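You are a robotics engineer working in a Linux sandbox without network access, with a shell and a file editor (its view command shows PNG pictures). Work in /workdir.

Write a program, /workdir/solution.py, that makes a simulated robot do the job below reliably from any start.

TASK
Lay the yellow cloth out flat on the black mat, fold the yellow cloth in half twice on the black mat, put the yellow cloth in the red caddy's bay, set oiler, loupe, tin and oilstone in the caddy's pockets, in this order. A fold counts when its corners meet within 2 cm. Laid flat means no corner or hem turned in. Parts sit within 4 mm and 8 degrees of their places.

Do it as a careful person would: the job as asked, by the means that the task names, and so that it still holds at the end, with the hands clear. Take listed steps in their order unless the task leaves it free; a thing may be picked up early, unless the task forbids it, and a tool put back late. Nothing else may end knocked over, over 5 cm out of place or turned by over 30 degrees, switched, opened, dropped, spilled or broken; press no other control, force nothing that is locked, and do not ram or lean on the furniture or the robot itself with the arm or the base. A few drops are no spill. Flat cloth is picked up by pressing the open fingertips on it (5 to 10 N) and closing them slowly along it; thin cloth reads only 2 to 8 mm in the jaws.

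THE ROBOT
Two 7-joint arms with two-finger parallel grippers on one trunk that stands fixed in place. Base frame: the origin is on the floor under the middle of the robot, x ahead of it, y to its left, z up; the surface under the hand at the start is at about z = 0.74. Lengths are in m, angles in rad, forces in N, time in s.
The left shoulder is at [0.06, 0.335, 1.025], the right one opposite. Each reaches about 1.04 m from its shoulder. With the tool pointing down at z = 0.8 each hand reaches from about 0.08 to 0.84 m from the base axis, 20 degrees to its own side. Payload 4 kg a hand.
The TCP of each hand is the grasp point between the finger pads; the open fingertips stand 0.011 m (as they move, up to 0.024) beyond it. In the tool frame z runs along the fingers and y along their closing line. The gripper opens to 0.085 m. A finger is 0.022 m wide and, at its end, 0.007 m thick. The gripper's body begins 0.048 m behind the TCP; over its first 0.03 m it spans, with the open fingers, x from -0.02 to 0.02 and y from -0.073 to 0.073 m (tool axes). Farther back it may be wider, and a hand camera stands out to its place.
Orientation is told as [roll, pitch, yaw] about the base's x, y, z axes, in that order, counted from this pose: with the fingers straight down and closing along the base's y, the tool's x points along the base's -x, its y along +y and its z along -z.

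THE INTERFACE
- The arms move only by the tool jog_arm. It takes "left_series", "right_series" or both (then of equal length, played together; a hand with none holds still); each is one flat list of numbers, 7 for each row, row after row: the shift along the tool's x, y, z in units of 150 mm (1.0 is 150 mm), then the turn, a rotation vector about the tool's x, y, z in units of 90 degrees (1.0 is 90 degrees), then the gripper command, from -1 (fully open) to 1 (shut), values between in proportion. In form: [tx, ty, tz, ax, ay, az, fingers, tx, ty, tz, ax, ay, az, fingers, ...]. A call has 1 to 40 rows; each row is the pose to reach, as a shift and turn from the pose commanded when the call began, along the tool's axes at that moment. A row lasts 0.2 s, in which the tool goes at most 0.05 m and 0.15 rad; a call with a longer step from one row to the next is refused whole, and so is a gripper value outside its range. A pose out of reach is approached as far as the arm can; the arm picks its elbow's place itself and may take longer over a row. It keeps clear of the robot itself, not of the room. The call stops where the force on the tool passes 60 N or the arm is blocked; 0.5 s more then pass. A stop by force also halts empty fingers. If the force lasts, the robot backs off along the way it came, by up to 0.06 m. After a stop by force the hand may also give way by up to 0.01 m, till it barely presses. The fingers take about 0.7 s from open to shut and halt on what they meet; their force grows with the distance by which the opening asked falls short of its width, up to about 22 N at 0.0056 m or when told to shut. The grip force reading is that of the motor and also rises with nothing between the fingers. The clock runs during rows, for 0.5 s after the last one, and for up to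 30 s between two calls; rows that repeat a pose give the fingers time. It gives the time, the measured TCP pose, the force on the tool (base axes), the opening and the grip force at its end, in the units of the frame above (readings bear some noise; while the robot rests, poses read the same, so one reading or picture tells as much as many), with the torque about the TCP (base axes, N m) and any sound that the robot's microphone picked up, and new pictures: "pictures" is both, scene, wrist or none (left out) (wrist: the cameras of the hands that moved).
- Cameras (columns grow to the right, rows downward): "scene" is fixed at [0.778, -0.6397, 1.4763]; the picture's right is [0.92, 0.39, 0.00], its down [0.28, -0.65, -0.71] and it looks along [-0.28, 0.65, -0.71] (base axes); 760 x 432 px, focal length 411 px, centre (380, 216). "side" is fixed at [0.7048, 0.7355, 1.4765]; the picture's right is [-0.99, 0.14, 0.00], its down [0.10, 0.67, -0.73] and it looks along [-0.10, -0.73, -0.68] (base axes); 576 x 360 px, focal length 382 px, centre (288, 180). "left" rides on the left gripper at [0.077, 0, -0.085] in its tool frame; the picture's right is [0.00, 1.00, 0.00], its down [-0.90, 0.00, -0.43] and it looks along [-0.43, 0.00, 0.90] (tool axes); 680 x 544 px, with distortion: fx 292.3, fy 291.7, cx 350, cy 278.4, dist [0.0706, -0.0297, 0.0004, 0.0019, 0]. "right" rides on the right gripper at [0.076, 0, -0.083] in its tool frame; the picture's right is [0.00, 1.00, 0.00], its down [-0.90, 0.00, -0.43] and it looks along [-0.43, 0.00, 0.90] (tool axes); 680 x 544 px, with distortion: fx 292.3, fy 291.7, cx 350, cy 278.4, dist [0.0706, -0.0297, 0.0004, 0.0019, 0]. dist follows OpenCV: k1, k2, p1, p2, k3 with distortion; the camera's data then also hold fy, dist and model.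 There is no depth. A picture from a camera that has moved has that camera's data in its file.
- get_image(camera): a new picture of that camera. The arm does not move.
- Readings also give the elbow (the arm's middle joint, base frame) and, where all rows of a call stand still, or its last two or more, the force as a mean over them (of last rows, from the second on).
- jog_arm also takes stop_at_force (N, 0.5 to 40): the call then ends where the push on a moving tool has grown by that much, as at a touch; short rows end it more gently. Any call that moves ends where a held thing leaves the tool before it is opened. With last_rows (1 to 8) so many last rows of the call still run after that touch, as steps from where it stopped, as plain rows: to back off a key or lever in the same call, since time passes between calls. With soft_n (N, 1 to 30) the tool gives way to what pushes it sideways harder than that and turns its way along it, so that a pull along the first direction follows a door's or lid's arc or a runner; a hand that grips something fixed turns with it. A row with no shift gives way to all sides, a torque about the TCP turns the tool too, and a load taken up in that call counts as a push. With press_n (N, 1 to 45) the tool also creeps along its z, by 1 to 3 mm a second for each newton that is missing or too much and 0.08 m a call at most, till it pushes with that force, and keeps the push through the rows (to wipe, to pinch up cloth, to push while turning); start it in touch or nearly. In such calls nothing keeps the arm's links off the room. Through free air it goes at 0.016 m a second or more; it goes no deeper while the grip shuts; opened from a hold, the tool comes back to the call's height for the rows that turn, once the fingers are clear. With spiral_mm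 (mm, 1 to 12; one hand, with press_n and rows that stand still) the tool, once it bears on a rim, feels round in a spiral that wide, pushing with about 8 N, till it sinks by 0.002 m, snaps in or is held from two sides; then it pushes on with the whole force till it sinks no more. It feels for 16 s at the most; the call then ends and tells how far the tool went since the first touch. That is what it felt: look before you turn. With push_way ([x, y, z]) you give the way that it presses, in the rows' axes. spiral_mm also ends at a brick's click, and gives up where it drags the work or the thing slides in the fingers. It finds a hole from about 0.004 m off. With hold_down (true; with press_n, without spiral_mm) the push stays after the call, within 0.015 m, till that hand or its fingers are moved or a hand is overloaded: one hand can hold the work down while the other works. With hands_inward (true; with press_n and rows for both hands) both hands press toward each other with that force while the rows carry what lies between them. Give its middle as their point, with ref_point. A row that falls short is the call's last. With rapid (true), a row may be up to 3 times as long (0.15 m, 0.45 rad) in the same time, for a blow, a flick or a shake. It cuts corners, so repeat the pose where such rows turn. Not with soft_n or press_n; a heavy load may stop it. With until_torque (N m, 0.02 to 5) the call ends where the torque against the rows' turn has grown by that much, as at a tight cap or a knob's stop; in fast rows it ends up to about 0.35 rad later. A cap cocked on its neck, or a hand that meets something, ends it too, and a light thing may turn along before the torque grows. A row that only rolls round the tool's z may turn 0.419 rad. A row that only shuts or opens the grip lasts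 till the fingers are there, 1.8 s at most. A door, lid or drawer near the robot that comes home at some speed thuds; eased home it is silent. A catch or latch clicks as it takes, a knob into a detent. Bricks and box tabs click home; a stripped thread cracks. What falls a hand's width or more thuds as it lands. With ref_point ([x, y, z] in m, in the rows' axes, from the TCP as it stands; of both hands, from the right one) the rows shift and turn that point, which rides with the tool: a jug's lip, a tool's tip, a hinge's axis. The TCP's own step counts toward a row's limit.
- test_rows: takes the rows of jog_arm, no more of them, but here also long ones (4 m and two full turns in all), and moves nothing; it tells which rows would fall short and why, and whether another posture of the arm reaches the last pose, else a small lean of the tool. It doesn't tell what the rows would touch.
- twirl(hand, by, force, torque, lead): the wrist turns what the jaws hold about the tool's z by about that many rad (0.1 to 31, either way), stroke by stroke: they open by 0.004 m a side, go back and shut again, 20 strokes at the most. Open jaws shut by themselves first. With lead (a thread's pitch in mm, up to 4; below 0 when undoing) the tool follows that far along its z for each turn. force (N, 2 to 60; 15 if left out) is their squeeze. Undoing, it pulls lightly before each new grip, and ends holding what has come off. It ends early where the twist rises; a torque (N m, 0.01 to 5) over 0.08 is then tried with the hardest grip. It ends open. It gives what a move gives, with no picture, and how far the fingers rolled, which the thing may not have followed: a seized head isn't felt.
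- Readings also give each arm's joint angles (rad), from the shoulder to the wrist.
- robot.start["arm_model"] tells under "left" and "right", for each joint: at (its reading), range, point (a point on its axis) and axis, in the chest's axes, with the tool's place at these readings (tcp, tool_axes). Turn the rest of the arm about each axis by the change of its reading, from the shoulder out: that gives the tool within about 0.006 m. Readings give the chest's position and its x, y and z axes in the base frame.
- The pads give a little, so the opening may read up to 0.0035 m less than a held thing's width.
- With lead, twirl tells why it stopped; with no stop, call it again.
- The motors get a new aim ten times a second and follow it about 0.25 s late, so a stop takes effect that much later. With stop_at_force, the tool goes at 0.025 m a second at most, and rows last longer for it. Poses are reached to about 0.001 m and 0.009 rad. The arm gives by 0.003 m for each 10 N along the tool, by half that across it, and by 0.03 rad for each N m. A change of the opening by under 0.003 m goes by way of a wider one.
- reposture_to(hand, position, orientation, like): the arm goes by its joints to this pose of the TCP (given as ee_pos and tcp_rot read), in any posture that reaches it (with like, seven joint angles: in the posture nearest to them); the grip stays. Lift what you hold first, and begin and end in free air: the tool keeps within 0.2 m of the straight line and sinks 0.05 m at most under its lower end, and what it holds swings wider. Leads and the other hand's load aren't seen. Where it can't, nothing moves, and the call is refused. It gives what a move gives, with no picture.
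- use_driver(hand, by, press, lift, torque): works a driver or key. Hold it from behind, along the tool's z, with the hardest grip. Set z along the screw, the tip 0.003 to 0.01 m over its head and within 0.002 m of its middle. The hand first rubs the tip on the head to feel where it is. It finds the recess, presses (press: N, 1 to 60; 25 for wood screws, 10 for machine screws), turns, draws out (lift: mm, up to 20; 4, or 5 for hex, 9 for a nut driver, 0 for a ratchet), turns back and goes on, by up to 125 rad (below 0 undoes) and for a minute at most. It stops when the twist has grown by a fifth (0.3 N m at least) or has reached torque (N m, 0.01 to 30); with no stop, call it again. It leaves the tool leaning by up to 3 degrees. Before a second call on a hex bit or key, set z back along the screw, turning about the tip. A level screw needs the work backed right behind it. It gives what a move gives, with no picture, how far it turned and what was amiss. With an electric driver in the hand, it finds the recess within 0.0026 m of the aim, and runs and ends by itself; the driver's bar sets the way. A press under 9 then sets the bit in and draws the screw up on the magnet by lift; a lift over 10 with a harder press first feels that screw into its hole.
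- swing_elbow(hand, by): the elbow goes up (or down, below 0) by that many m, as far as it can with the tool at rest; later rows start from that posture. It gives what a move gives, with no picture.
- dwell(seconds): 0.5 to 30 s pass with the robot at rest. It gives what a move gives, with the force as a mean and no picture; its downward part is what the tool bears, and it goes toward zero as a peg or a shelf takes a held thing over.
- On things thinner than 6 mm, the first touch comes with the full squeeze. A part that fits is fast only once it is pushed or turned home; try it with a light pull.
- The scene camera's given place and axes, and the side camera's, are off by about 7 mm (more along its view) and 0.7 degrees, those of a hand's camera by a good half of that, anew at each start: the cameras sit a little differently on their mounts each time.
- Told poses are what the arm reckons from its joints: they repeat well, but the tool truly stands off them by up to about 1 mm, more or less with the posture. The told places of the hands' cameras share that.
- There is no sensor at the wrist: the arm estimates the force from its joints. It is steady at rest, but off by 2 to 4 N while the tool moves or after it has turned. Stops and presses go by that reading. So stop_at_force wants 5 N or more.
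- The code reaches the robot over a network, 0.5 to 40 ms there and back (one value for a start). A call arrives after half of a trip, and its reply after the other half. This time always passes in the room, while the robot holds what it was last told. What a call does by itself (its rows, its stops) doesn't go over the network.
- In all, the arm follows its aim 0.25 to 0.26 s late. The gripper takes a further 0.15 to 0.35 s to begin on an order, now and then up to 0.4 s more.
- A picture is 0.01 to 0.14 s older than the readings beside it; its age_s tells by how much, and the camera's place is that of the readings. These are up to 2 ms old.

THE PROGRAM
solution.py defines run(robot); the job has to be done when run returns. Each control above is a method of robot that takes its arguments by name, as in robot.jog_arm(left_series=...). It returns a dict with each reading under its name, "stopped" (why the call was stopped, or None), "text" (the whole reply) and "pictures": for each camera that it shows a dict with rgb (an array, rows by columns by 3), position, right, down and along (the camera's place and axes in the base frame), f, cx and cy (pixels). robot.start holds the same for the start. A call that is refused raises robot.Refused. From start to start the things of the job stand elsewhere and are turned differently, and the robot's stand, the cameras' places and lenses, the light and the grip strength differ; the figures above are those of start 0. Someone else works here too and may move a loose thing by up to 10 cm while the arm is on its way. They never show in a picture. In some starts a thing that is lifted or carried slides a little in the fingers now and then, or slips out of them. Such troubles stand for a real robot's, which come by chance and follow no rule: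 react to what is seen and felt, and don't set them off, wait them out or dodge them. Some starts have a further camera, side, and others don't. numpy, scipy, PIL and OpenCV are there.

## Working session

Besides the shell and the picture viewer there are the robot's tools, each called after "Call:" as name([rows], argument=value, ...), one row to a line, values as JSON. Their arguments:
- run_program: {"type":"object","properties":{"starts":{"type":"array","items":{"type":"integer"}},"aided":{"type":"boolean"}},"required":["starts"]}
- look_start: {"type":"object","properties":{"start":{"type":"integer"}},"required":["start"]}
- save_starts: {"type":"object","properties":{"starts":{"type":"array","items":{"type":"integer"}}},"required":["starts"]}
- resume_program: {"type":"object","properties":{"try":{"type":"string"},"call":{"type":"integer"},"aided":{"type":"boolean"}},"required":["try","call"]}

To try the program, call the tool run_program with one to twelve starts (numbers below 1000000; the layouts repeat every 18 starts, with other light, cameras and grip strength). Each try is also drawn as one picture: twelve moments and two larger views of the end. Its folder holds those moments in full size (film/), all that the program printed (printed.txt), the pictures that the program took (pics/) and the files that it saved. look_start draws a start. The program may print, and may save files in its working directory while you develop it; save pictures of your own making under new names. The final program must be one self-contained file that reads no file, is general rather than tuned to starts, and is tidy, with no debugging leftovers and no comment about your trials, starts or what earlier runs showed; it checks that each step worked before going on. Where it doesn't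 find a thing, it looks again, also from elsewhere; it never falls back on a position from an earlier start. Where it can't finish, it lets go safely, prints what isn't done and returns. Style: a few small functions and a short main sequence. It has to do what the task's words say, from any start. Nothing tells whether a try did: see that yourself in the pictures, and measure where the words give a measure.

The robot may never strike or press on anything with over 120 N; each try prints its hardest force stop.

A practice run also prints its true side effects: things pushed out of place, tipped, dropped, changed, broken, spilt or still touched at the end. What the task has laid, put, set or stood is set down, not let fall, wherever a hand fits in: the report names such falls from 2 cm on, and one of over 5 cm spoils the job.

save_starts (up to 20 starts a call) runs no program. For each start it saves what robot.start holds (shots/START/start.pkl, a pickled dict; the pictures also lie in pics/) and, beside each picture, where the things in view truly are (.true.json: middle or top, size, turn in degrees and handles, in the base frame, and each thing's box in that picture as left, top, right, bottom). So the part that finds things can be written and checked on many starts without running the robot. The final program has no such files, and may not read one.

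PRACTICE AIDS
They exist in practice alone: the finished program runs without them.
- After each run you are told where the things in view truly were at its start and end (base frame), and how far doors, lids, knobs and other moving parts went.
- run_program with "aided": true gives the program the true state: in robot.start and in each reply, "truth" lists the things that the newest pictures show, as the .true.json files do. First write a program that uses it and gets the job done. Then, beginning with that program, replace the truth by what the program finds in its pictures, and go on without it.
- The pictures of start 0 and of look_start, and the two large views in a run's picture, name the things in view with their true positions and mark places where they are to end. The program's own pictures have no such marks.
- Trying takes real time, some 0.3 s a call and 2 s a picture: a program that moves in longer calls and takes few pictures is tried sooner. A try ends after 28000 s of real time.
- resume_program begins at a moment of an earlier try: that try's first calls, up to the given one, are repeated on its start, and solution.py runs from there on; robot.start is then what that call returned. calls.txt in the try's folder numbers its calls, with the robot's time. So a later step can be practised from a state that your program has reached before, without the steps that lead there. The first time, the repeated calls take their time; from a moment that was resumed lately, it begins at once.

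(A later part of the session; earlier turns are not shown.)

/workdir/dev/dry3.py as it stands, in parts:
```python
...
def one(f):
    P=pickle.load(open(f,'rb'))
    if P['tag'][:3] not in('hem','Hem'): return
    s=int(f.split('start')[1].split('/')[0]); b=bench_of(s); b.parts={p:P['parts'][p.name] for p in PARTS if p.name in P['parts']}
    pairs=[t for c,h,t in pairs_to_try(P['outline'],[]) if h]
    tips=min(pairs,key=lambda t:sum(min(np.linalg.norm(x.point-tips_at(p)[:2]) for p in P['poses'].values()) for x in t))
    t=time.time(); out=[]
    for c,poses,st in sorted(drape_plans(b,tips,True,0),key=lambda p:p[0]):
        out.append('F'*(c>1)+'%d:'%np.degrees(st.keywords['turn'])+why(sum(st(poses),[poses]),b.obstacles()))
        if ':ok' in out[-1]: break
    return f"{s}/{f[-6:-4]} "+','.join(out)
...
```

```bash
cd /workdir; cat dev/c_vision.py; cat dev/e_parts.py
```

```text
# ---------------------------------------------------------------- pictures

class View:
    """A picture with its camera; `mount` corrects the camera's turn and place in its own axes, `gain` its colours."""

    def __init__(self, data, mount=(0.0,) * 6, gain=1.0):
        told = Rotation.from_matrix(np.array([data["right"], data["down"], data["along"]], float).T)
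        self.data = data
        self.rgb = np.float32(np.asarray(data["rgb"]) * gain)
        self.axes = (told * Rotation.from_rotvec(mount[:3])).as_matrix()
        self.eye = np.asarray(data["position"], float) + told.apply(mount[3:])
        self.focal = np.array([data["f"], data.get("fy", data["f"])])
        self.centre = np.array([data["cx"], data["cy"]]) - 0.5
        self.dist = np.asarray(data.get("dist", np.zeros(5)), float)

    def pixels(self, points):
        local = (np.asarray(points) - self.eye) @ self.axes
        x, y = np.moveaxis(local[..., :2] / np.maximum(local[..., 2:], 1e-3), -1, 0)
        k1, k2, p1, p2, k3 = self.dist
        r2 = np.minimum(x * x + y * y, 2.6)
        gain = 1 + r2 * (k1 + r2 * (k2 + r2 * k3))
        bent = np.stack([x * gain + p2 * r2, y * gain + p1 * r2], -1)
        bent += np.stack([x, y], -1) * np.clip(2 * (p1 * y + p2 * x), -0.1, 0.1)[..., None]
        return bent * self.focal + self.centre

    def ground(self, pixels, z):
        """Where the rays through these pixels meet the level z."""
        bent = (np.asarray(pixels, float).reshape(-1, 1, 2) - self.centre) / self.focal
        rays = at_height(cv2.undistortPoints(bent, np.eye(3), self.dist)[:, 0], 1.0) @ self.axes.T
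        return self.eye[:2] + rays[:, :2] * ((z - self.eye[2]) / rays[:, 2])[:, None]

    def sample(self, points, image=None):
        """The picture's values at a two-dimensional array of points; zero outside the picture."""
        image = self.rgb if image is None else image
        where = np.clip(self.pixels(points), -9, 9999).astype(np.float32)
        return cv2.remap(image.astype(np.float32), where, None, cv2.INTER_LINEAR)

    def mask(self, colour):
        """Where the picture has this colour, given as ranges of hue, saturation and brightness."""
        (hue_from, hue_to), (pale, deep), (dark, bright) = colour
        hue, sat, val = np.moveaxis(cv2.cvtColor(cv2.GaussianBlur(self.rgb, (0, 0), 0.6), cv2.COLOR_RGB2HSV), -1, 0)
        return ((hue - hue_from) % 360 <= hue_to - hue_from) & (pale <= sat) & (sat <= deep) & (dark <= val) & (val < bright)


class Plan:
    """A square grid on a level plane, to see pictures as from straight above."""

    def __init__(self, middle, half, z, step):
        self.origin, self.step = np.asarray(middle[:2]) - half, step
        ticks = np.arange(int(2 * half / step) + 1) * step
        self.points = at_height(np.stack(np.meshgrid(ticks, ticks), -1) + self.origin, z)

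    def outlines(self, mask):
        """The outlines of the mask's patches, largest first, counter-clockwise, in metres."""
        found = cv2.findContours(mask.astype(np.uint8), cv2.RETR_LIST, cv2.CHAIN_APPROX_NONE)[0]
        found = sorted((c for c in found if cv2.contourArea(c, True) < -8), key=cv2.contourArea, reverse=True)
        return [c[::-1, 0] * self.step + self.origin for c in found]


def area(outline):
    return cv2.contourArea(np.float32(outline))


def box_of(outline):
    """The smallest rectangle round an outline: its frame and its two sides."""
    middle, sides, angle = cv2.minAreaRect(np.float32(outline))
    return np.array([*middle, np.radians(angle)]), np.array(sides)


def viewpoint(hand, target, distance, twist, gap):
    """A pose from which the hand's camera sees the target clear of the fingers."""
    way = outward(hand, target)
    for lean in np.arange(0, 1.2, 0.03):
        p = pose(target, MAT_Z, way + twist, gap, lean * direction(way))
        p[:3] -= tool_axes(p) @ [0.077 - 0.12 * distance, 0, distance - 0.085]
        if reachable(hand, p):
            break
    return p


def look(rig, hand, target, distance, twist=0.0):
    """A picture of the target from this hand, the other hand standing back."""
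    gap = FULL_GAP if rig.grip[hand] else 0.0
    rig.travel({hand: viewpoint(hand, target[:2], distance, twist, gap), other(hand): aside(other(hand), target)})
    return rig.picture(hand)


def search(rig, name, spot, near, distance):
    """What `spot` finds in a picture of the place; failing that, in wider pictures from round about."""
    for shift in (None, (0, 0), (0, -0.22), (0, 0.22), (-0.15, 0), (0.15, 0)):
        target = np.clip(near[:2] + (shift or 0), [0.3, -0.8], [0.8, 0.6])
        found = spot(look(rig, nearest_hand(target), target, 0.56 if shift else distance))
        if found is not None:
            return found
    raise Failure(f"the {name} was not found")


def aside(hand, target):
    """A waiting pose between the target and the hand's rest, clear of the other hand and of its view."""
    side = 1 if hand == "left" else -1
    place = np.array([0.45, side * max(side * target[1] + 0.36, 0.05)])
    return pose(place, 1.0, outward(hand, place), FULL_GAP)


# ---------------------------------------------------------------- the mat

def spot_mat(view):
    """The rough frame of the dark square in a picture, or None."""
    plan = Plan((0.6, 0.0), 1.0, MAT_Z, 0.005)
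    light = cv2.GaussianBlur(view.sample(plan.points).max(-1), (0, 0), 0.8)
    best, best_fill = None, 0.8
    for level in range(30, 150, 8):
        dark = cv2.morphologyEx(np.uint8((light < level) & (light > 0)), cv2.MORPH_OPEN, np.ones((7, 7)))
        for outline in plan.outlines(dark)[:6]:
            frame, sides = box_of(outline)
            fill = area(outline) / sides.prod() - np.abs(sides - MAT_SIDE).max()
            if np.abs(sides - MAT_SIDE).max() < 0.03 and fill > best_fill:
                best, best_fill = np.array([*frame[:2], wrap(frame[2], np.pi / 2)]), fill
    return best


def steepest(values, blur):
    """For each row of samples, the fractional index of its steepest rise, and that rise."""
    rise = ndimage.gaussian_filter1d(values, blur, axis=1, order=1, mode="nearest")
    rows, best = np.arange(len(rise)), rise[:, 1:-1].argmax(1) + 1
    before, peak, after = (rise[rows, best + k] for k in (-1, 0, 1))
    return best + np.clip((after - before) / (4 * peak - 2 * before - 2 * after + 1e-9), -0.5, 0.5), peak


def mat_edge_pixels(view, mat, span):
    """For each side of the mat, the pixels where dark turns to light within `span` of it."""
    across = MAT_SIDE / 2 + np.arange(-span, span, 0.0005)
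    along = np.linspace(-0.47, 0.47, 40) * MAT_SIDE
    sides = []
    for side in range(4):
        frame = mat + [0, 0, side * np.pi / 2]
        values = view.sample(at_height(from_frame(frame, np.stack(np.meshgrid(across, along), -1)), MAT_Z))[..., 1]
        edge = np.stack([across[0] + 0.0005 * steepest(values, 4)[0], along], 1)
        pixels = view.pixels(at_height(from_frame(frame, edge), MAT_Z))
        clear = (values.min(1) > 3) & (values[:, -3:].sum(1) > 1.4 * values[:, :3].sum(1))
        sides.append(pixels[clear & (pixels[:, 1] < FINGER_ROW)])
    return sides


def fit_mount(views, mat):
    """The camera's mount correction and the mat's frame that agree best with all views of the mat."""
    def misfit(x):
        errors = [x[:3] * 0.05, x[3:6] * 0.08]
        for view, sides in zip(views, edges):
            view = View(view.data, x[:6])
            for side, pixels in enumerate(sides):
                frame = x[6:] + [0, 0, side * np.pi / 2]
                z = TABLE_Z if to_frame(frame, view.eye[:2])[0] > MAT_SIDE / 2 else MAT_Z
                if len(pixels):
                    errors.append(to_frame(frame, view.ground(pixels, z))[:, 0] - MAT_SIDE / 2)
        return np.concatenate(errors) * 1000

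    x = np.concatenate([np.zeros(6), mat])
    for span in (0.035, 0.015, 0.01, 0.01):
        edges = [mat_edge_pixels(View(view.data, x[:6]), x[6:], span) for view in views]
        fit = least_squares(misfit, x, loss="cauchy", f_scale=span * 80, x_scale=0.01)
        x = fit.x
    dbg("mount", np.round(x, 4).tolist(), len(fit.fun), np.median(np.abs(fit.fun)).round(2))  #DBG
    if np.sum(np.abs(fit.fun) < 1) < 60 * len(views):
        raise Failure("the mat's edges could not be measured")
    return x[:6], x[6:]


def find_mat(rig):
    """Turn the cameras outward and look for the mat, from further places if need be."""
    views = [View(data) for data in rig.robot.start["pictures"].values()]
    rig.move({hand: [rig.pose(hand) * [1, 1, 1, 0.6, 1, 1, 1]] for hand in HANDS})
    rig.travel({hand: rest_pose(hand) for hand in HANDS})
    for hand, y in ((None, 0), ("scene", 0), ("left", 0.2), ("right", -0.2), ("left", 0.5), ("right", -0.5)):
        if hand:
            views = [look(rig, hand, (0.68, y), 0.6) if hand in HANDS else rig.picture(hand)]
        for view in views:
            mat = spot_mat(view)
            if mat is not None:
                return mat
    raise Failure("the black mat was not found")


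def calibrate(rig, mat):
    """Learn each hand camera's mount and colour cast from views of the mat; gives the mat's exact frame."""
    for hand in HANDS:
        turn = np.sign(rig.pose(hand)[3] - outward(hand, mat))
        views = [look(rig, hand, mat[:2] + shift, distance, twist * turn) for shift, distance, twist in
                 (((0, 0), 0.46, 1.5), ((-0.02, 0.14), 0.55, 0), ((-0.02, -0.14), 0.42, 0), ((0, 0), 0.46, -1.5))]
        nearer = spot_mat(views[1])
        mount, mat = fit_mount(views, mat if nearer is None else nearer)
        grey = np.median([view.sample(Plan(mat, 0.14, MAT_Z, 0.005).points) for view in views], axis=(0, 1, 2))
        rig.cameras[hand] = mount, MAT_GREY / grey
    return mat



# ---------------------------------------------------------------- seeing the caddy and the parts

def rim_of(sides):
    """Points round a circle or an oblong, and the outward direction at each."""
    if len(sides) == 1:
        normals = direction(np.arange(48) * np.pi / 24).T
        return normals * sides[0] / 2, normals
    normals = direction(np.arange(48) // 12 * np.pi / 2).T
    along = np.tile(np.linspace(-0.8, 0.8, 12), 4)[:, None]
    return (normals + along * leftward(normals.T).T) * sides / 2, normals


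def fit_rim(view, image, frame, rim, z, spans):
    """Move a rim onto the edges where the image rises outward; gives its frame, its oversize and the share that fits."""
    def misfit(x):
        errors = np.sum((to_frame(x[:3], edge) - points) * normals, axis=1) - x[3]
        return 1000 * np.append(errors * (rise > 0), 0.002 * (x[2] - frame[2]))

    points, normals = rim
    x = np.append(frame, 0.0)
    for span in spans:
        across = np.arange(-span, span, 0.00025)
        probes = from_frame(x[:3], points[:, None] + across[:, None] * normals[:, None])
        index, rise = steepest(view.sample(at_height(probes, z), image), 3)
        edge = from_frame(x[:3], points + (0.00025 * index[:, None] - span) * normals)
        fit = least_squares(misfit, x, loss="cauchy", f_scale=span * 120, x_scale=0.01)
        x = fit.x
    return x[:3], x[3], np.mean((np.abs(fit.fun[:-1]) < 1) & (rise > 0))


def spot_red(view):
    """The outline of the largest red patch, or None."""
    plan = Plan((0.6, 0.0), 1.0, STRIP_Z, 0.003)
    patches = plan.outlines(cv2.morphologyEx(view.sample(plan.points, view.mask(RED)), cv2.MORPH_CLOSE, np.ones((3, 3))) > 0.5)
    return patches[0] if patches and area(patches[0]) > 0.008 else None


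def spot_caddy(view, last):
    """The caddy's frame, with its pockets toward -x, or None. Once its turn is known, that is taken to be about the same."""
    outline = spot_red(view)
    if outline is None or np.abs(np.sort(box_of(outline)[1]) - np.sort(CADDY_SIDES)).max() > 0.025:
        return None
    rims = [(rim_of(part.hole)[0] + part.pocket, rim_of(part.hole)[1]) for part in PARTS]
    fits = [fit_rim(view, view.rgb[..., 0], box_of(outline)[0] + [0, 0, turn], np.hstack(rims), STRIP_Z, (0.008, 0.004, 0.003))
            for turn in np.arange(4) * np.pi / 2]
    frame = max(fits, key=lambda fit: np.cos(fit[0][2] - last[2]) if len(last) == 3 else fit[2])[0]
    dbg("CADDY", frame.round(4), [round(fit[2], 2) for fit in fits])  #DBG
    return np.array([*frame[:2], wrap(frame[2])])


def pocket_of(caddy, part):
    return np.array([*from_frame(caddy, part.pocket), caddy[2]])


def on_caddy(caddy, frame):
    return np.all(np.abs(to_frame(caddy, frame[:2])) < CADDY_SIDES / 2)


def stencils(sides, angle, step):
    """Weights that average over a patch of these sides, and over the band round it."""
    local = to_frame([0, 0, angle], Plan((0, 0), 25.001 * step, 0.0, step).points[..., :2])
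    beyond = np.linalg.norm(local, axis=2) - sides[0] / 2 if len(sides) == 1 else (np.abs(local) - np.divide(sides, 2)).max(2)
    return [np.float32(zone / zone.sum()) for zone in (beyond < 0, (beyond > 0.002) & (beyond < 0.012))]


def spot_part(view, part, near, half=0.4):
    """The rough frame of a standing part in a picture, or None."""
    plan = Plan(near, half, TABLE_Z + part.level - 0.003, 0.002)
    colours = np.dstack([view.sample(plan.points, view.mask(colour)) for colour in part.colours])
    angles, scores = np.arange(0, np.pi, np.pi if len(part.sides) == 1 else np.pi / 18), []
    for angle in angles:
        patch, band = stencils(part.sides, angle, plan.step)
        rarest = np.atleast_3d(cv2.filter2D(colours, -1, patch)).min(2)
        scores.append(np.minimum(cv2.filter2D(colours.max(2), -1, patch), 6 * rarest) - cv2.filter2D(colours[..., 0], -1, band))
    scores = np.array(scores)
    best = np.unravel_index(np.argmax(scores - 0.4 * np.linalg.norm(plan.points[..., :2] - near[:2], axis=2)), scores.shape)
    SCORE[:] = [scores[best], scores]  #DBG
    return np.array([*plan.points[best[1:]][:2], angles[best[0]]]) if scores[best] > 0.55 else None


def measure_part(view, part, near, foot=TABLE_Z):
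    """The exact frame of a part that stands at the height `foot` about under the camera, or None."""
    frame = spot_part(view, part, near, 0.06)
    if frame is None:
        return None
    image = np.log(view.rgb.max(2) + 20) if BLACK in part.colours else -np.float32(view.mask(part.colours[0]))
    frame, oversize, share = fit_rim(view, image, frame, rim_of(part.sides), foot + part.level, (0.006, 0.004, 0.003))
    dbg_part("PART", part, frame, oversize, share, view)  #DBG
    return frame if share > 0.6 and abs(oversize) < 0.0015 else None


def measure_pocket(view, part, caddy):
    """The exact frame of the part's empty pocket, or None if it is not there."""
    frame, oversize, share = fit_rim(view, view.rgb[..., 0], pocket_of(caddy, part), rim_of(part.hole), STRIP_Z, (0.007, 0.004, 0.003))
    dbg("POCKET", part.name, np.round((frame - pocket_of(caddy, part)) * 1000, 1), round(oversize * 1000, 1), round(share, 2))  #DBG
    return frame if share > 0.65 and abs(oversize) < 0.0025 else None


class Bench:
    """Where the mat, the caddy and the parts were last seen."""

    def __init__(self, rig):
        self.rig, self.parts = rig, {}
        self.mat = calibrate(rig, find_mat(rig))
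        self.lane = -0.025 * side_of(self.mat)      # how far to the left of the mat's middle the cloth is spread
        red = spot_red(rig.picture("scene"))
        self.caddy = self.mat[:2] if red is None else red.mean(0)
        self.find_caddy()
        self.survey()
        self.cloth = self.front()

    def see_cloth(self):
        """The cloth's outline, seen from about straight above."""
        def spot(view):
            self.note_parts(view, 0.14)
            return spot_cloth(view)

        for _ in range(3):
            aim, outline = self.cloth, search(self.rig, "cloth", spot, self.cloth, 0.46)
            self.cloth = box_of(outline)[0][:2]
            if np.linalg.norm(self.cloth - aim) < 0.08:
                break
        return outline

    def find_caddy(self):
        self.caddy = search(self.rig, "caddy", lambda view: spot_caddy(view, self.caddy), self.caddy[:2] - [0.04, 0], 0.42)

    def front(self):
        """The middle of the table between the robot and the caddy."""
        return self.caddy[:2] - [0.26, 0]

    def survey(self):
        self.note_parts(look(self.rig, nearest_hand(self.front()), self.front(), 0.45), 0.4)

    def note_parts(self, view, within):
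        """Take note of the parts that this picture shows in a new place."""
        for part in PARTS:
            frame = spot_part(view, part, self.parts.get(part, self.front()), within)
            if frame is not None and (part not in self.parts or np.linalg.norm((frame - self.parts[part])[:2]) > 0.01):
                self.parts[part] = frame
                dbg_part("SEEN", part, frame, 0, SCORE[0], view)  #DBG

    def obstacles(self, but=None):
        """Balls that cover the parts and the caddy's edges."""
        rims = (rim_of(BAY_SIDES + 0.004)[0] + BAY, 0.762), (rim_of(CADDY_SIDES - 0.014)[0], STRIP_Z - 0.008)
        balls = [at_height(at_height(from_frame(self.caddy, rim), z), 0.009) for rim, z in rims]
        return np.vstack(balls + [part_balls(part, frame, TABLE_Z) for part, frame in self.parts.items() if part is not but])


def part_balls(part, frame, foot):
    rim = from_frame(frame, rim_of(np.subtract(part.sides, 0.016))[0][::3])
    balls = [[*xy, foot + z] for xy in rim for z in np.linspace(0.008, part.level - 0.006, int(part.level / 0.016) + 1)]
    return at_height(balls + [[*frame[:2], foot + z] for z in np.arange(part.height - 0.008, part.level - 0.01, -0.014)], 0.01)


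# ---------------------------------------------------------------- placing the parts

def grip_pose(part, xy, foot, heading, gap=0.0):
    """The hand round a part whose foot is at this place; the camera's side is the high one."""
    p = pose(xy, foot + part.level, heading, gap, part.lean * direction(heading))
    p[:3] -= (finger_reach(part.sides[0]) - part.bite) * tool_axes(p)[:, 2]
    return p


def camera_over(p, xy):
    """The pose shifted so that its camera stands straight over this place."""
    return changed(p, shift=xy[:2] - p[:2] - (tool_axes(p) @ [0.076, 0, -0.083])[:2])


def best_grip(bench, hand, part, frame, headings):
    """Of these headings, the one that is in reach and leaves the most room round the hand."""
    def merit(heading):
        p = grip_pose(part, frame, TABLE_Z, heading, part.sides[0] + 0.012)
        in_reach = all(reachable(hand, q) and stretch(hand, q) > ARM_FOLDED for q in (changed(p, 0.06), camera_over(p, frame)))
        room = min(clearance(body(hand, p), bench.obstacles(part)), 0.015)
        return in_reach + room - 0.003 * abs(heading - outward(hand, frame))

    return max((outward(hand, frame) + wrap(heading - outward(hand, frame)) for heading in headings), key=merit)


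def holds_part(rig, hand, part):
    return rig.grip[hand] == 0 and -0.011 < rig.gap(hand) - part.sides[0] < 0.004


def pick(bench, hand, part):
    """Find the part, look at it from straight above and grip it; true if the hand has it."""
    rig, near = bench.rig, bench.parts.get(part, bench.front())
    frame = bench.parts[part] = search(rig, part.name, lambda view: spot_part(view, part, near), near, 0.36)
    headings = np.arange(-1.5, 1.6, 0.15) + outward(hand, frame) if len(part.sides) == 1 else frame[2] + np.pi * np.array([-0.5, 0.5])
    heading, gap = best_grip(bench, hand, part, frame, headings), part.sides[0] + 0.014
    over = TABLE_Z + max(part.height - part.level + 0.03, 0.07)
    rig.travel({hand: leaned(hand, camera_over(grip_pose(part, frame, TABLE_Z + 0.13, heading, gap), frame)),
                other(hand): aside(other(hand), frame)})
    rig.go(hand, camera_over(grip_pose(part, frame, over, heading, gap), frame), speed=0.15, hold=1)
    view = rig.picture(hand)
    for foot in np.linspace(FLOOR_Z, STRIP_Z, 3) if on_caddy(bench.caddy, frame) else [TABLE_Z]:
        exact = measure_part(view, part, frame, foot)
        if exact is not None:
            break
    if exact is None or np.linalg.norm(exact[:2] - frame[:2]) > 0.015:
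        return False
    heading += wrap(exact[2] - frame[2], np.pi)
    rig.go(hand, *[grip_pose(part, exact, z, heading, gap) for z in (over, foot + 0.04)], speed=0.12)
    if rig.go(hand, grip_pose(part, exact, foot, heading, gap), stop_at_force=7):
        rig.go(hand, grip_pose(part, exact, foot, heading))
    if not holds_part(rig, hand, part):
        release(rig, hand, gap)
    return holds_part(rig, hand, part)


def release(rig, hand, gap):
    p = changed(rig.pose(hand), gap=gap)
    rig.go(hand, p)
    back = -0.03 * tool_axes(p)[:, 2]
    rig.go(hand, changed(p, back[2], back[:2]), leaned(hand, changed(p, 0.13, back[:2])), speed=0.12)


def lift_needed(obstacles, hand, part, p):
    """How far this pose must be raised for the hand and the part that it holds to be clear."""
    held = part_balls(part, [*tips_at(p)[:2], p[3] + np.pi / 2], tips_at(p)[2] + part.bite - part.level)
    balls = np.vstack([body(hand, changed(p, gap=part.sides[0])), held])
    return next((lift for lift in np.arange(0, 0.12, 0.005) if clearance(balls + [0, 0, lift, 0], obstacles) > 0.003), 0.12)


def carry_part(bench, hand, part, goal):
    """Take the part to the goal at the goal's height, round other things rather than over them; true if it is still held."""
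    start, obstacles, shares, ways = bench.rig.pose(hand), bench.obstacles(part), np.linspace(0, 1, 15), []
    start[2] = goal[2]
    for bend in (0, 0.04, -0.04, 0.08, -0.08, 0.12, -0.12):
        way = start + np.outer(shares, goal - start)
        way[:, :2] += np.outer(bend * np.sin(np.pi * shares), leftward(unit((goal - start)[:2])))
        way[:, 2] += ndimage.maximum_filter1d([lift_needed(obstacles, hand, part, p) for p in way], 3)
        ways.append((way[:, 2].max() + way[:, 2].mean() + 0.1 * abs(bend), way))
    bench.rig.go(hand, *[leaned(hand, p) for p in min(ways, key=lambda way: way[0])[1]], speed=0.1, hold=1)
    return holds_part(bench.rig, hand, part)


def over_pocket(bench, hand, part):
    """Carry the part to the caddy and measure its pocket; gives the pose that seats it, or None."""
    rig, pocket = bench.rig, pocket_of(bench.caddy, part)
    headings = [part.heading] if part.lean else [side * part.heading + turn for side in (-1, 1) for turn in (0, np.pi)]
    heading = best_grip(bench, hand, part, pocket, pocket[2] + np.array(headings))
    if not carry_part(bench, hand, part, camera_over(grip_pose(part, pocket, STRIP_Z + 0.012, heading), pocket)):
        return None
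    exact = measure_pocket(rig.picture(hand), part, bench.caddy)
    if exact is None:
        return None
    bench.caddy[:2] += (exact - pocket)[:2]
    return grip_pose(part, exact, FLOOR_Z, heading)


def seat(rig, hand, part, seated):
    """Lower the part into its pocket, trying a little to the side whenever it meets the rim; true if it went in."""
    rig.go(hand, changed(seated, rig.pose(hand)[2] - seated[2]), speed=0.1)
    for reach, turn in [(0, 0), *itertools.product((0.0017, 0.0035), (0, 4, 2, 6, 1, 5, 3, 7))]:
        aim = changed(seated, 0, reach * direction(seated[3] + turn * np.pi / 4))
        rig.go(hand, changed(aim, 0.02), changed(aim, -0.001), speed=0.015, stop_at_force=6)
        if rig.pose(hand)[2] < seated[2] + 0.005 or not holds_part(rig, hand, part):
            break
        rig.go(hand, changed(aim, 0.02), speed=0.05)
    return rig.pose(hand)[2] < seated[2] + 0.005


def put_back(bench, hand, part, picked):
    """Stand the part where it was taken from the table."""
    if carry_part(bench, hand, part, changed(picked, 0.032)):
        bench.rig.go(hand, changed(picked, -0.008), speed=0.015, stop_at_force=6)


def sits(bench, hand, part):
    """Whether the part is seen upright at the bottom of its pocket."""
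    bench.find_caddy()
    pocket = pocket_of(bench.caddy, part)
    p = camera_over(pose(pocket, 0.9, outward(hand, pocket), FULL_GAP), pocket)
    bench.rig.travel({hand: leaned(hand, p), other(hand): aside(other(hand), pocket)})
    frame = measure_part(bench.rig.picture(hand), part, pocket, FLOOR_Z)
    askew = frame is None or (len(part.sides) == 2 and abs(wrap(frame[2] - pocket[2], np.pi)) > 0.1)
    return not askew and np.linalg.norm(frame[:2] - pocket[:2]) < 0.004


def set_part(bench, part):
    """Set a part in its pocket; one that has come to lie badly in the caddy is first stood on the table again."""
    rig, hand, picked = bench.rig, nearest_hand(bench.caddy), None
    for _ in range(10):
        if not pick(bench, hand, part):
            continue
        seated = None
        if picked is None or not on_caddy(bench.caddy, bench.parts[part]):
            picked = rig.pose(hand)
            seated = over_pocket(bench, hand, part)
        if (seated is None or not seat(rig, hand, part, seated)) and holds_part(rig, hand, part):
            put_back(bench, hand, part, picked)
        release(rig, hand, part.sides[0] + 0.005)
        if sits(bench, hand, part):
            bench.parts[part] = pocket_of(bench.caddy, part)
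            return
    raise Failure(f"the {part.name} does not sit in its pocket")
SCORE = []  #DBG
```

```bash
cd /workdir; sed -i "s/'F'\*(c>1)/'F'*int(c>1)/; s/Pool(4)/Pool(2)/" dev/dry3.py; cat dev/off.py dev/fake.py; time python3 dev/dry3.py 102 101_start12
```

```text
# offline helpers
import json,glob,os,sys,re
import cv2,numpy as np
src=''.join(open('/workdir/dev/'+f).read() for f in ('a_head.py','b_motion.py','c_vision.py','d_cloth.py','e_parts.py') if os.path.exists('/workdir/dev/'+f))
exec(src)
def dbg(*a): pass
def load(f,*cam):
    d=json.load(open(f[:-4]+'.json')); d['rgb']=np.ascontiguousarray(cv2.imread(f)[...,::-1]); return View(d,*cam)
def truth0(s):
    th={}
    for f in glob.glob(f'/workdir/shots/{s%18}/pics/*.true.json'):
        for t in json.load(open(f))['things']: th[t['name']]=t
    return th
def mounts(run):
    L=open(f'/workdir/runs/{run}/log.txt').read()
    return dict(zip(HANDS,[np.array(eval(x)[:6]) for x in re.findall(r'^mount (\[.*?\])',L,re.M)]))
import pickle
def calib(run,h):
    f=f'/workdir/runs/{run}/calib_{h}.pkl'
    if not os.path.exists(f):
        fs=[x for x in sorted(glob.glob(f'/workdir/runs/{run}/pics/*_{h}.png')) if not os.path.basename(x).startswith('000')][:4]
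        t=np.r_[truth0(int(run.split('start')[1]))['black mat']['top'][:2],0]
        m,mat=fit_mount([load(x) for x in fs],t+[0.003,0.003,0])
        grey=np.median([load(x).sample(Plan(mat,0.14,MAT_Z,0.005).points) for x in fs],axis=(0,1,2))
        pickle.dump((m,mat,grey),open(f,'wb'))
    return pickle.load(open(f,'rb'))
def st(run):
    L=open(f'/workdir/runs/{run}/log.txt').read(); return eval(re.search(r'^STATE (.*)$',L,re.M)[1])
def vw(run,f):
    f=glob.glob(f'/workdir/runs/{run}/pics/{f}*.png')[0] if '/' not in f else f
    h=f.split('_')[-1][:-4]
    return load(f,*[np.array(x) for x in st(run)['cameras'].get(h,())])
def dbg_part(*a): pass
OILER,LOUPE,TIN,OILSTONE=PARTS; LAST=[]
def dbg_cloth(*a): pass
NM={"oiler": "small oiler", "loupe": "black loupe", "tin": "marking blue tin", "oilstone": "orange oilstone"}
def bench_of(s):
    t=truth0(s); b=Bench.__new__(Bench); b.mat=np.r_[t['black mat']['top'][:2],0]; b.caddy=b.mat+[0.03,-0.355,0]
    b.parts={p:np.r_[t[NM[p.name]]['centre'][:2],np.radians(t[NM[p.name]].get('turn',0))] for p in PARTS if NM[p.name] in t}
    return b
# kinematic stand-in for the robot, to catch slips in the code before a real try
import pickle,glob,json,numpy as np
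from scipy.spatial.transform import Rotation as R_
class Fake:
    class Refused(Exception): pass
    def __init__(s,n):
        s.start=pickle.load(open(f'/workdir/shots/{n}/start.pkl','rb'))
        s.start['truth']=[t for f in glob.glob(f'/workdir/shots/{n}/pics/*.true.json') for t in json.load(open(f))['things']]
        s.st=dict(s.start)
    def jog_arm(s,**k):
        s.st=dict(s.st); D=np.diag([-1.,1,-1])
        for h in ('left','right'):
            if h+'_series' in k:
                rows=np.array(k[h+'_series']).reshape(-1,7); assert len(rows)<=40
                pr=np.vstack([np.zeros(7),rows])
                assert np.linalg.norm(np.diff(pr[:,:3],axis=0),axis=1).max()*.15<=.05,'step'
                Rs=R_.from_rotvec(pr[:,3:6]*np.pi/2); assert (Rs[:-1].inv()*Rs[1:]).magnitude().max()<=.15,'turn'
                A=R_.from_euler('xyz',s.st[h+'_tcp_rot']).as_matrix()@D
                s.st[h+'_ee_pos']=list(s.st[h+'_ee_pos']+A@rows[-1,:3]*.15)
                s.st[h+'_tcp_rot']=list(R_.from_matrix(A@Rs[-1].as_matrix()@D).as_euler('xyz'))
                s.st[h+'_finger_gap']=max((1-rows[-1,6])/2*.085,.002)
        s.st['time']+=.2*len(rows)+.5
        return s.st
12/04 34:flat14l | 12/07 -97:flat12l,F82:flat14l | 12/08 55:reach3r,F-124:wrist7l | 12/13 60:reach4r,F-119:wrist7l | 12/18 93:reach6l,93:arms5,F-86:wrist7l,F-86:betw3 | 12/19 96:reach5l,96:reach3l,F-83:wrist7l,F-83:betw3 | 12/23 91:reach6l,91:reach4l,F-88:wrist7l,F-88:reach3l | 0/03 -44:betw7 | 0/07 -83:reach7l,F96:reach7r | 0/11 -85:arms7,F94:reach7r | 0/12 90:reach7l,F-89:reach7r | 11/07 91:reach7r,F-88:reach7l | 11/12 92:reach7r,F-87:arms7 | 11/18 -92:betw8,F87:reach7r | 11/19 -91:ok1.3 | 14/03 70:ok1.2 | 14/07 -5:flat9l | 14/12 89:flat9r,F-90:ok0.6 | 14/17 F0:flat9r | 14/20 89:flat9r,F-90:reach3l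 | 14/22 86:ok1.2 | 15/03 77:flat9r,77:reach2r,F-102:betw7,F-102:reach2l | 15/07 90:reach7l,F-89:reach7l | 15/11 -87:betw7,F92:reach3l | 15/15 -87:arms7,F92:wrist0l | 15/17 -61:betw7,F118:flat9r | 15/24 89:reach7l,F-90:betw7 | 15/25 85:flat9r,F-94:reach5l | 16/02 F-34:betw7 | 16/04 -51:arms6 | 16/05 -94:betw8,F85:reach6r | 16/09 -75:betw8,F104:reach7r | 16/10 19:reach7r | 16/11 19:reach7r | 2/02 -66:betw7,F113:ok1.2 | 2/03 -66:betw7,F113:wrist0l | 3/03 97:flat9r,F-82:reach3r | 4/02 -58:betw8,F121:wrist0l | 4/12 100:reach7r,F-79:reach7l | 4/13 98:reach7r,F-81:betw7 | 4/14 87:reach7r,87:reach3r,F-92:reach4l,F-92:reach3r | 4/18 90:reach7r,F-89:betw7 | 5/03 102:flat9r,102:reach2r,F-77:betw7,F-77:reach4l | 5/04 -87:arms7,F92:reach7r | 6/03 78:reach7r,78:reach2r,F-101:betw7,F-101:reach2r | 6/04 94:reach7r,94:betw4,F-85:reach4l,F-85:arms2 | 6/05 96:reach7r,F-83:betw7 | 8/02 -57:ok0.4 | 8/04 74:arms7,F-105:wrist6l | 8/09 1:ok0.7 | 8/14 89:ok1.0 | 9/04 F-8:ok0.6 | 9/05 91:arms8,F-88:wrist0l | 9/06 86:ok1.1 | 9/07 85:ok1.1
11 55
real	1m41.933s
user	3m15.957s
sys	0m0.169s
```

```bash
cd /workdir; ls -d dev_bak*; diff dev_bak7/d_cloth.py dev/d_cloth.py | head -150; python3 dev/sum.py 102 | cut -c1-420; cat dev/seq.py
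```

```text
dev_bak1
dev_bak2
dev_bak3
dev_bak4
dev_bak5
dev_bak6
dev_bak7
175a176,182
> def passable(stations, obstacles):
>     """The same, and whether the wrists can turn that far and the arms stay apart between the stations."""
>     between = ({hand: (first[hand] + second[hand]) / 2 for hand in HANDS} for first, second in zip(stations, stations[1:]))
>     twists = (abs(p[3] - outward(hand, p)) for poses in stations for hand, p in poses.items())
>     return feasible(stations, obstacles) and max(twists) < 2.8 and min(map(arms_apart, between)) > 0.002
> 
> 
221a229,242
> def edge_stations(bench, poses, hang, end, turn, twists, leans=None):
>     """The way out to hang the cloth beside the table, and the way back over the table's edge, which wipes it flat."""
>     def station(xy, height, share=1.0):
>         return arranged({hand: (from_frame([*xy, share * turn], tips_at(p)[:2] - middle), MAT_Z + height, p[3] + share * twists[hand], 0.0,
>                                 (1 - share) * p[4:6] + share * (leans[hand] if leans else 0)) for hand, p in poses.items()}, bench.obstacles())
> 
>     middle = middle_of(poses)
>     x = np.linalg.norm(tips_at(poses["left"])[:2] - middle) - 0.167
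>     start, last = from_frame(bench.mat, [[x, OFF_TABLE], [x, end]])
>     out = [station(middle, hang / 2, 0)] + [station(middle + share * (start - middle), hang, share) for share in np.linspace(0, 1, 6)]
>     back = [station(xy, 0.03) for xy in np.linspace(start, last + 0.04 * unit(start - last), 5)]
>     return out, [station(start, hang / 2)] + back + [station(last, 0.005)]
> 
> 
311,315c332,342
< def plan_drape(bench, tips, is_hem, deeper, flip):
<     """Pinch poses at two tips and the lay that is to follow, or None if the hands cannot do it."""
<     mat, plans = bench.mat, []
<     for left, right in (tips, tips[::-1]):
<         line = left.point - right.point
---
> def drape_plans(bench, tips, is_hem, deeper):
>     """Ways to lay the cloth out by two tips: how awkward each is, its pinch poses, and what gives its stations."""
>     mat = bench.mat
>     for (left, right), sense in itertools.product((tips, tips[::-1]), (0, np.pi)):
>         line, pair = left.point - right.point, dict(zip(HANDS, (left, right)))
>         way = direction(mat[2] - side_of(mat) * np.pi / 4)
>         turn = wrap(sense + (mat[2] if is_hem else bearing(leftward(way))) - bearing(line))
>         # Cloth that is turned over is twisted at its corners, so that they still point outward.
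>         turned_over = is_hem and ((left.outline.mean(0) - right.point) @ leftward(line) < 0) == (sense == 0)
>         twists = {hand: turn + turned_over * np.clip(2 * wrap(bearing(line) - tip.inward, np.pi), -1.6, 1.6) for hand, tip in pair.items()}
>         poses = {hand: tip_pinch(hand, tip, deeper, twists[hand]) for hand, tip in pair.items()}
317,319c344
<             body_beyond = ((left.outline.mean(0) - right.point) @ leftward(line) < 0) != flip
<             way, run = direction(mat[2]) * (-1 if body_beyond else 1), 0.35
<             end = from_frame(mat, [-0.17 if body_beyond else 0.135, bench.lane])
---
>             stations = partial(edge_stations, bench, hang=0.315, end=-0.155, turn=turn, twists=twists)
321,328c346,348
<             way, run = direction(mat[2] - side_of(mat) * np.pi / 4), 0.29
<             end = mat[:2] + 0.03 * way
<         across = bearing(leftward(way)) % np.pi
<         poses = {hand: tip_pinch(hand, tip, deeper, wrap(across - bearing(line))) for hand, tip in zip(HANDS, (left, right))}
<         lay = Lay(end, way, run, 0.315, wrap(across - bearing(tips_at(poses["left"]) - tips_at(poses["right"]))))
<         if abs(lay.turn) < 2.2 and feasible(sum(lay_stations(poses, lay), [poses, raised(poses, 0.12)]), bench.obstacles()):
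<             plans.append((max(np.linalg.norm(p[4:6]) for p in poses.values()) + 0.1 * abs(lay.turn), poses, lay))
<     return min(plans, key=lambda plan: plan[0])[1:] if plans else None
---
>             stations = partial(lay_stations, lay=Lay(mat[:2] + 0.03 * way, way, 0.29, 0.315, turn))
>         if abs(turn) < 2.2 and feasible([poses, raised(poses, 0.12)], bench.obstacles()):
>             yield max(np.linalg.norm(p[4:6]) for p in poses.values()) + 0.1 * abs(turn) + turned_over, poses, stations
335,340c355,359
<         plan = plan_drape(bench, tips, is_hem, deeper, flip=openness(outline) > 0.9)
<         dbg("PAIR", round(cost, 2), is_hem, [(np.round(t.point, 3).tolist(), round(t.angle, 2)) for t in tips], plan is not None)  #DBG
<         if plan:
<             poses, lay = plan
<             dbg_cloth(f"{'hem' if is_hem else 'far'} {cost + 40 * is_hem:.1f}", bench, poses)  #DBG
<             return lay_out(rig, bench.mat, HANDS, lay_stations(rig.poses(), lay), 0.18) if pinch(rig, poses) else []
---
>         dbg("PAIR", round(cost, 2), is_hem, [(np.round(t.point, 3).tolist(), round(t.angle, 2)) for t in tips])  #DBG
>         for _, poses, stations in sorted(drape_plans(bench, tips, is_hem, deeper), key=lambda plan: plan[0]):
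>             if passable(sum(stations(poses), [poses]), bench.obstacles()):
>                 dbg_cloth(f"{('Hem' if _ > 1 else 'hem') if is_hem else 'far'} {cost + 40 * is_hem:.1f}", bench, poses)  #DBG
>                 return lay_out(rig, bench.mat, HANDS, stations(rig.poses()), 0.18) if pinch(rig, poses) else []
404a424,445
> def uncurl(bench, outline, way, least=0.0175):
>     """Stroke the near (-1) or far (1) corners down and arch them between the fingertips, which takes out their curl."""
>     def station(depth, gap):
>         return {hand: level_pinch(hand, corner + depth * unit(corners.mean(0) - corner), bearing(corners.mean(0) - corner) + np.pi / 2, gap)
>                 for hand, corner in zip(HANDS, corners[[3, 0] if way < 0 else [2, 1]])}
> 
>     corners = full_corners(outline)[0]
>     starts, ends = station(0.055, 0.028), station(0.023, 0.028)
>     dbg_cloth(f"nip {way} {least}", bench, ends)  #DBG
>     if feasible([starts, ends], bench.obstacles()):
>         if touch_down(bench.rig, starts):
>             stations = [raised(starts, -0.001)]
>             for hand in HANDS:
>                 stroke = changed(starts[hand], 0.003), changed(ends[hand], 0.003), changed(ends[hand], -0.001)
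>                 stations += [{**stations[-1], hand: p} for p in stroke]
>             gaps = np.linspace(0.028, least, int((0.028 - least) / 0.0034) + 1)
>             stations += [raised(ends, -0.001, gap) for gap in (*gaps, least, least, *gaps[::-1])]
>             carry(bench.rig, stations[1:], speed=0.03, hold=1)
>         let_go(bench.rig, HANDS, 0.028)
>     else: dbg("Failure nip infeasible")  #DBG
> 
> 
471a513,516
>     if side > 0:
>         x, y = to_frame(mat, start)
>         return ([station(middle, 0.08, 0.1)] + [station(xy, 0.15, 0.3) for xy in np.linspace(middle, from_frame(mat, [x, 0.245]), 5)],
>                 [station(from_frame(mat, [x, v]), 0.03, 0.4) for v in np.linspace(0.245, y - 0.16, 5)] + [station(from_frame(mat, [x, y - 0.2]), 0.008, 0.4)])
529,530c574,575
<             station(((length - 0.07, width, 0.04), 30, 0.0, (0, -0.8)), ((length - 0.07, 0.024, 0.03), 90, 0.0, (-0.3, 0.1))),
<             station(((length - 0.028, width, 0.012), 0, 0.0, (0, -0.65)), ((length - 0.027, 0.023, 0.01), 90, 0.0, (-0.4, 0.1)))]
---
>             station(((length - 0.058, width, 0.055), 35, 0.0, (0, -0.9)), ((length - 0.061, 0.024, 0.055), 90, 0.0, (-0.3, 0.1))),
>             station(((length - 0.023, width, 0.012), 0, 0.0, (0, -0.65)), ((length - 0.029, 0.023, 0.01), 90, 0.0, (-0.4, 0.1)))]
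567c612
< def crease_grip(hand, xy, height, inward, gap=0.0):
---
> def crease_grip(hand, slant, xy, height, inward, gap=0.0):
569c614
<     lean = 0.7 - 0.2 * abs(np.sin(inward))
---
>     lean = slant * (0.7 - 0.2 * abs(np.sin(inward)))
584c629
< def tow(bench, outline, crease):
---
> def tow(bench, outline, crease, slant, height):
590,592c635,638
<     dbg_cloth("stow", bench, {hand: crease_grip(hand, spot, 0.001, inward)})  #DBG
<     if touch_down(rig, {hand: crease_grip(hand, spot, 0.001, inward, 0.045)}):
<         rig.go(hand, *[crease_grip(hand, spot, 0.001, inward, gap) for gap in np.linspace(0.045, 0, 16)], speed=0.03, hold=3)
---
>     dbg_cloth("stow", bench, {hand: crease_grip(hand, slant, spot, 0.001, inward)})  #DBG
>     closing = [crease_grip(hand, slant, spot, height, inward, gap) for gap in np.linspace(0.045, 0, 16)]
>     if touch_down(rig, {hand: closing[0]}):
>         rig.go(hand, *closing, speed=0.03, hold=3)
594,595c640,641
<     if holding(rig, [hand]):
<         rig.go(hand, *[crease_grip(hand, *place) for place in tow_route(bench.caddy, spot, inward)], speed=0.08)
---
>     if holding(rig, [hand]) and rig.gap(hand) > 3 * EMPTY:
>         rig.go(hand, *[crease_grip(hand, slant, *place) for place in tow_route(bench.caddy, spot, inward)], speed=0.08)
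606c652
<     for _ in range(5):
---
>     for slant, height in ((1, 0.001), (1, -0.001), (0.5, -0.001), (0.2, -0.001), (1, 0.0), (0.5, 0.0)):
612c658
<         crease = tow(bench, outline, crease)
---
>         crease = tow(bench, outline, crease, slant, height)
start0 o28 f45 miss#46 h65 d79 d83 d82 h84 d82 d85 d85 h87 X h83 d84 d95 n100 n98 n100 n99 fold199@471 strip<24> stow<159/160> end<24/27>@565 @565
start2 o23 h40 ~ X h41 X o19 @150
start3 o25 f43 h46 d84 d95 n99 n98 n98 n99 fold199@290 strip<24> UNWIND stow<20/23> end<9/19>@408 p oile p loup p tin p oils @540
start4 o20 h40 X f41 f35 o43 f40 f46 f35 f33 o36 f36 h44 X h44 h67 d76 d81 i96 h97 d85 d90 d96 TimeoutError: cap @640
start5 o24 f41 h42 h59 d82 d100 d97 n99 n96 n96 n98 fold199@346 strip<24> UNWIND stow<23/24> end<31/31>@461 @461
start6 o23 f34 h53 h68 h71 d75 d99 n100 n98 n100 n100 fold1100@339 strip<15> UNWIND end<16/24>@425 @425
start8 o28 h34 f41 h64 d82 d95 i97 i97 h97 d93 d98 i98 i98 h98 d92 d100 d100 n100 n100 n100 n99 fold1100@495 strip<21> UNWIND end<30/30>@576 @576
start9 o24 o31 f38 h44 h65 h63 h68 d75 d97 n98 n100 n100 n99 fold199@431 strip<5> end<19/19>@509 @509
start11 o23 f35 f33 f30 o31 f50 h49 d79 d85 i98 i98 h98 d89 d95 d97 i99 i99 h99 X h97 miss#210 d75 d89 i98 i98 o97 f41 TimeoutError: cap @648
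start14 o23 f30 h45 d73 d91 i98 h98 d88 d98 i98 i98 h98 d92 d98 d98 i99 h99 ~ X o97 f41 h48 f45 h48 o45 TimeoutError: cap @640
start15 o25 f30 h61 d79 d90 i99 h99 d74 d87 d86 h88 d87 d91 d90 h90 X o88 h48 d82 d88 d95 i96 i99 i99 h99 X h96 d82 TimeoutError: cap @640
start16 o24 h34 X f34 miss#55 h30 h75 miss#79 d74 d75 o76 h43 h41 X h40 miss#142 d86 d97 n99 n98 n99 n98 fold198@518 strip<16> GIVEUP @573
import sys,glob,cv2,numpy as np
# seq.py width cols dirs... : one block of rows per try
w,cols=int(sys.argv[1]),int(sys.argv[2]); rows=[]
for d in sys.argv[3:]:
    d,_,k=d.partition(':')
    fs=sorted(glob.glob(f'/workdir/runs/{d}/d*.jpg'))
    if k: fs=eval(f'fs[{k}]')
    ims=[cv2.resize(cv2.imread(f),(w,w),interpolation=cv2.INTER_AREA) for f in fs]
    for f,i in zip(fs,ims): cv2.putText(i,d.split('start')[1]+'/'+f[-6:-4],(2,11),0,0.4,(0,255,0),1)
    while len(ims)%cols: ims.append(ims[0]*0)
    rows+=[np.hstack(ims[i:i+cols]) for i in range(0,len(ims),cols)]
cv2.imwrite('/tmp/m.png',np.vstack(rows))
```

```bash
cd /workdir; python3 dev/seq.py 190 10 102_start11:6:26 102_start14:2:18 102_start15:2:26 102_start8:3:17
```

```text
(no output)
```

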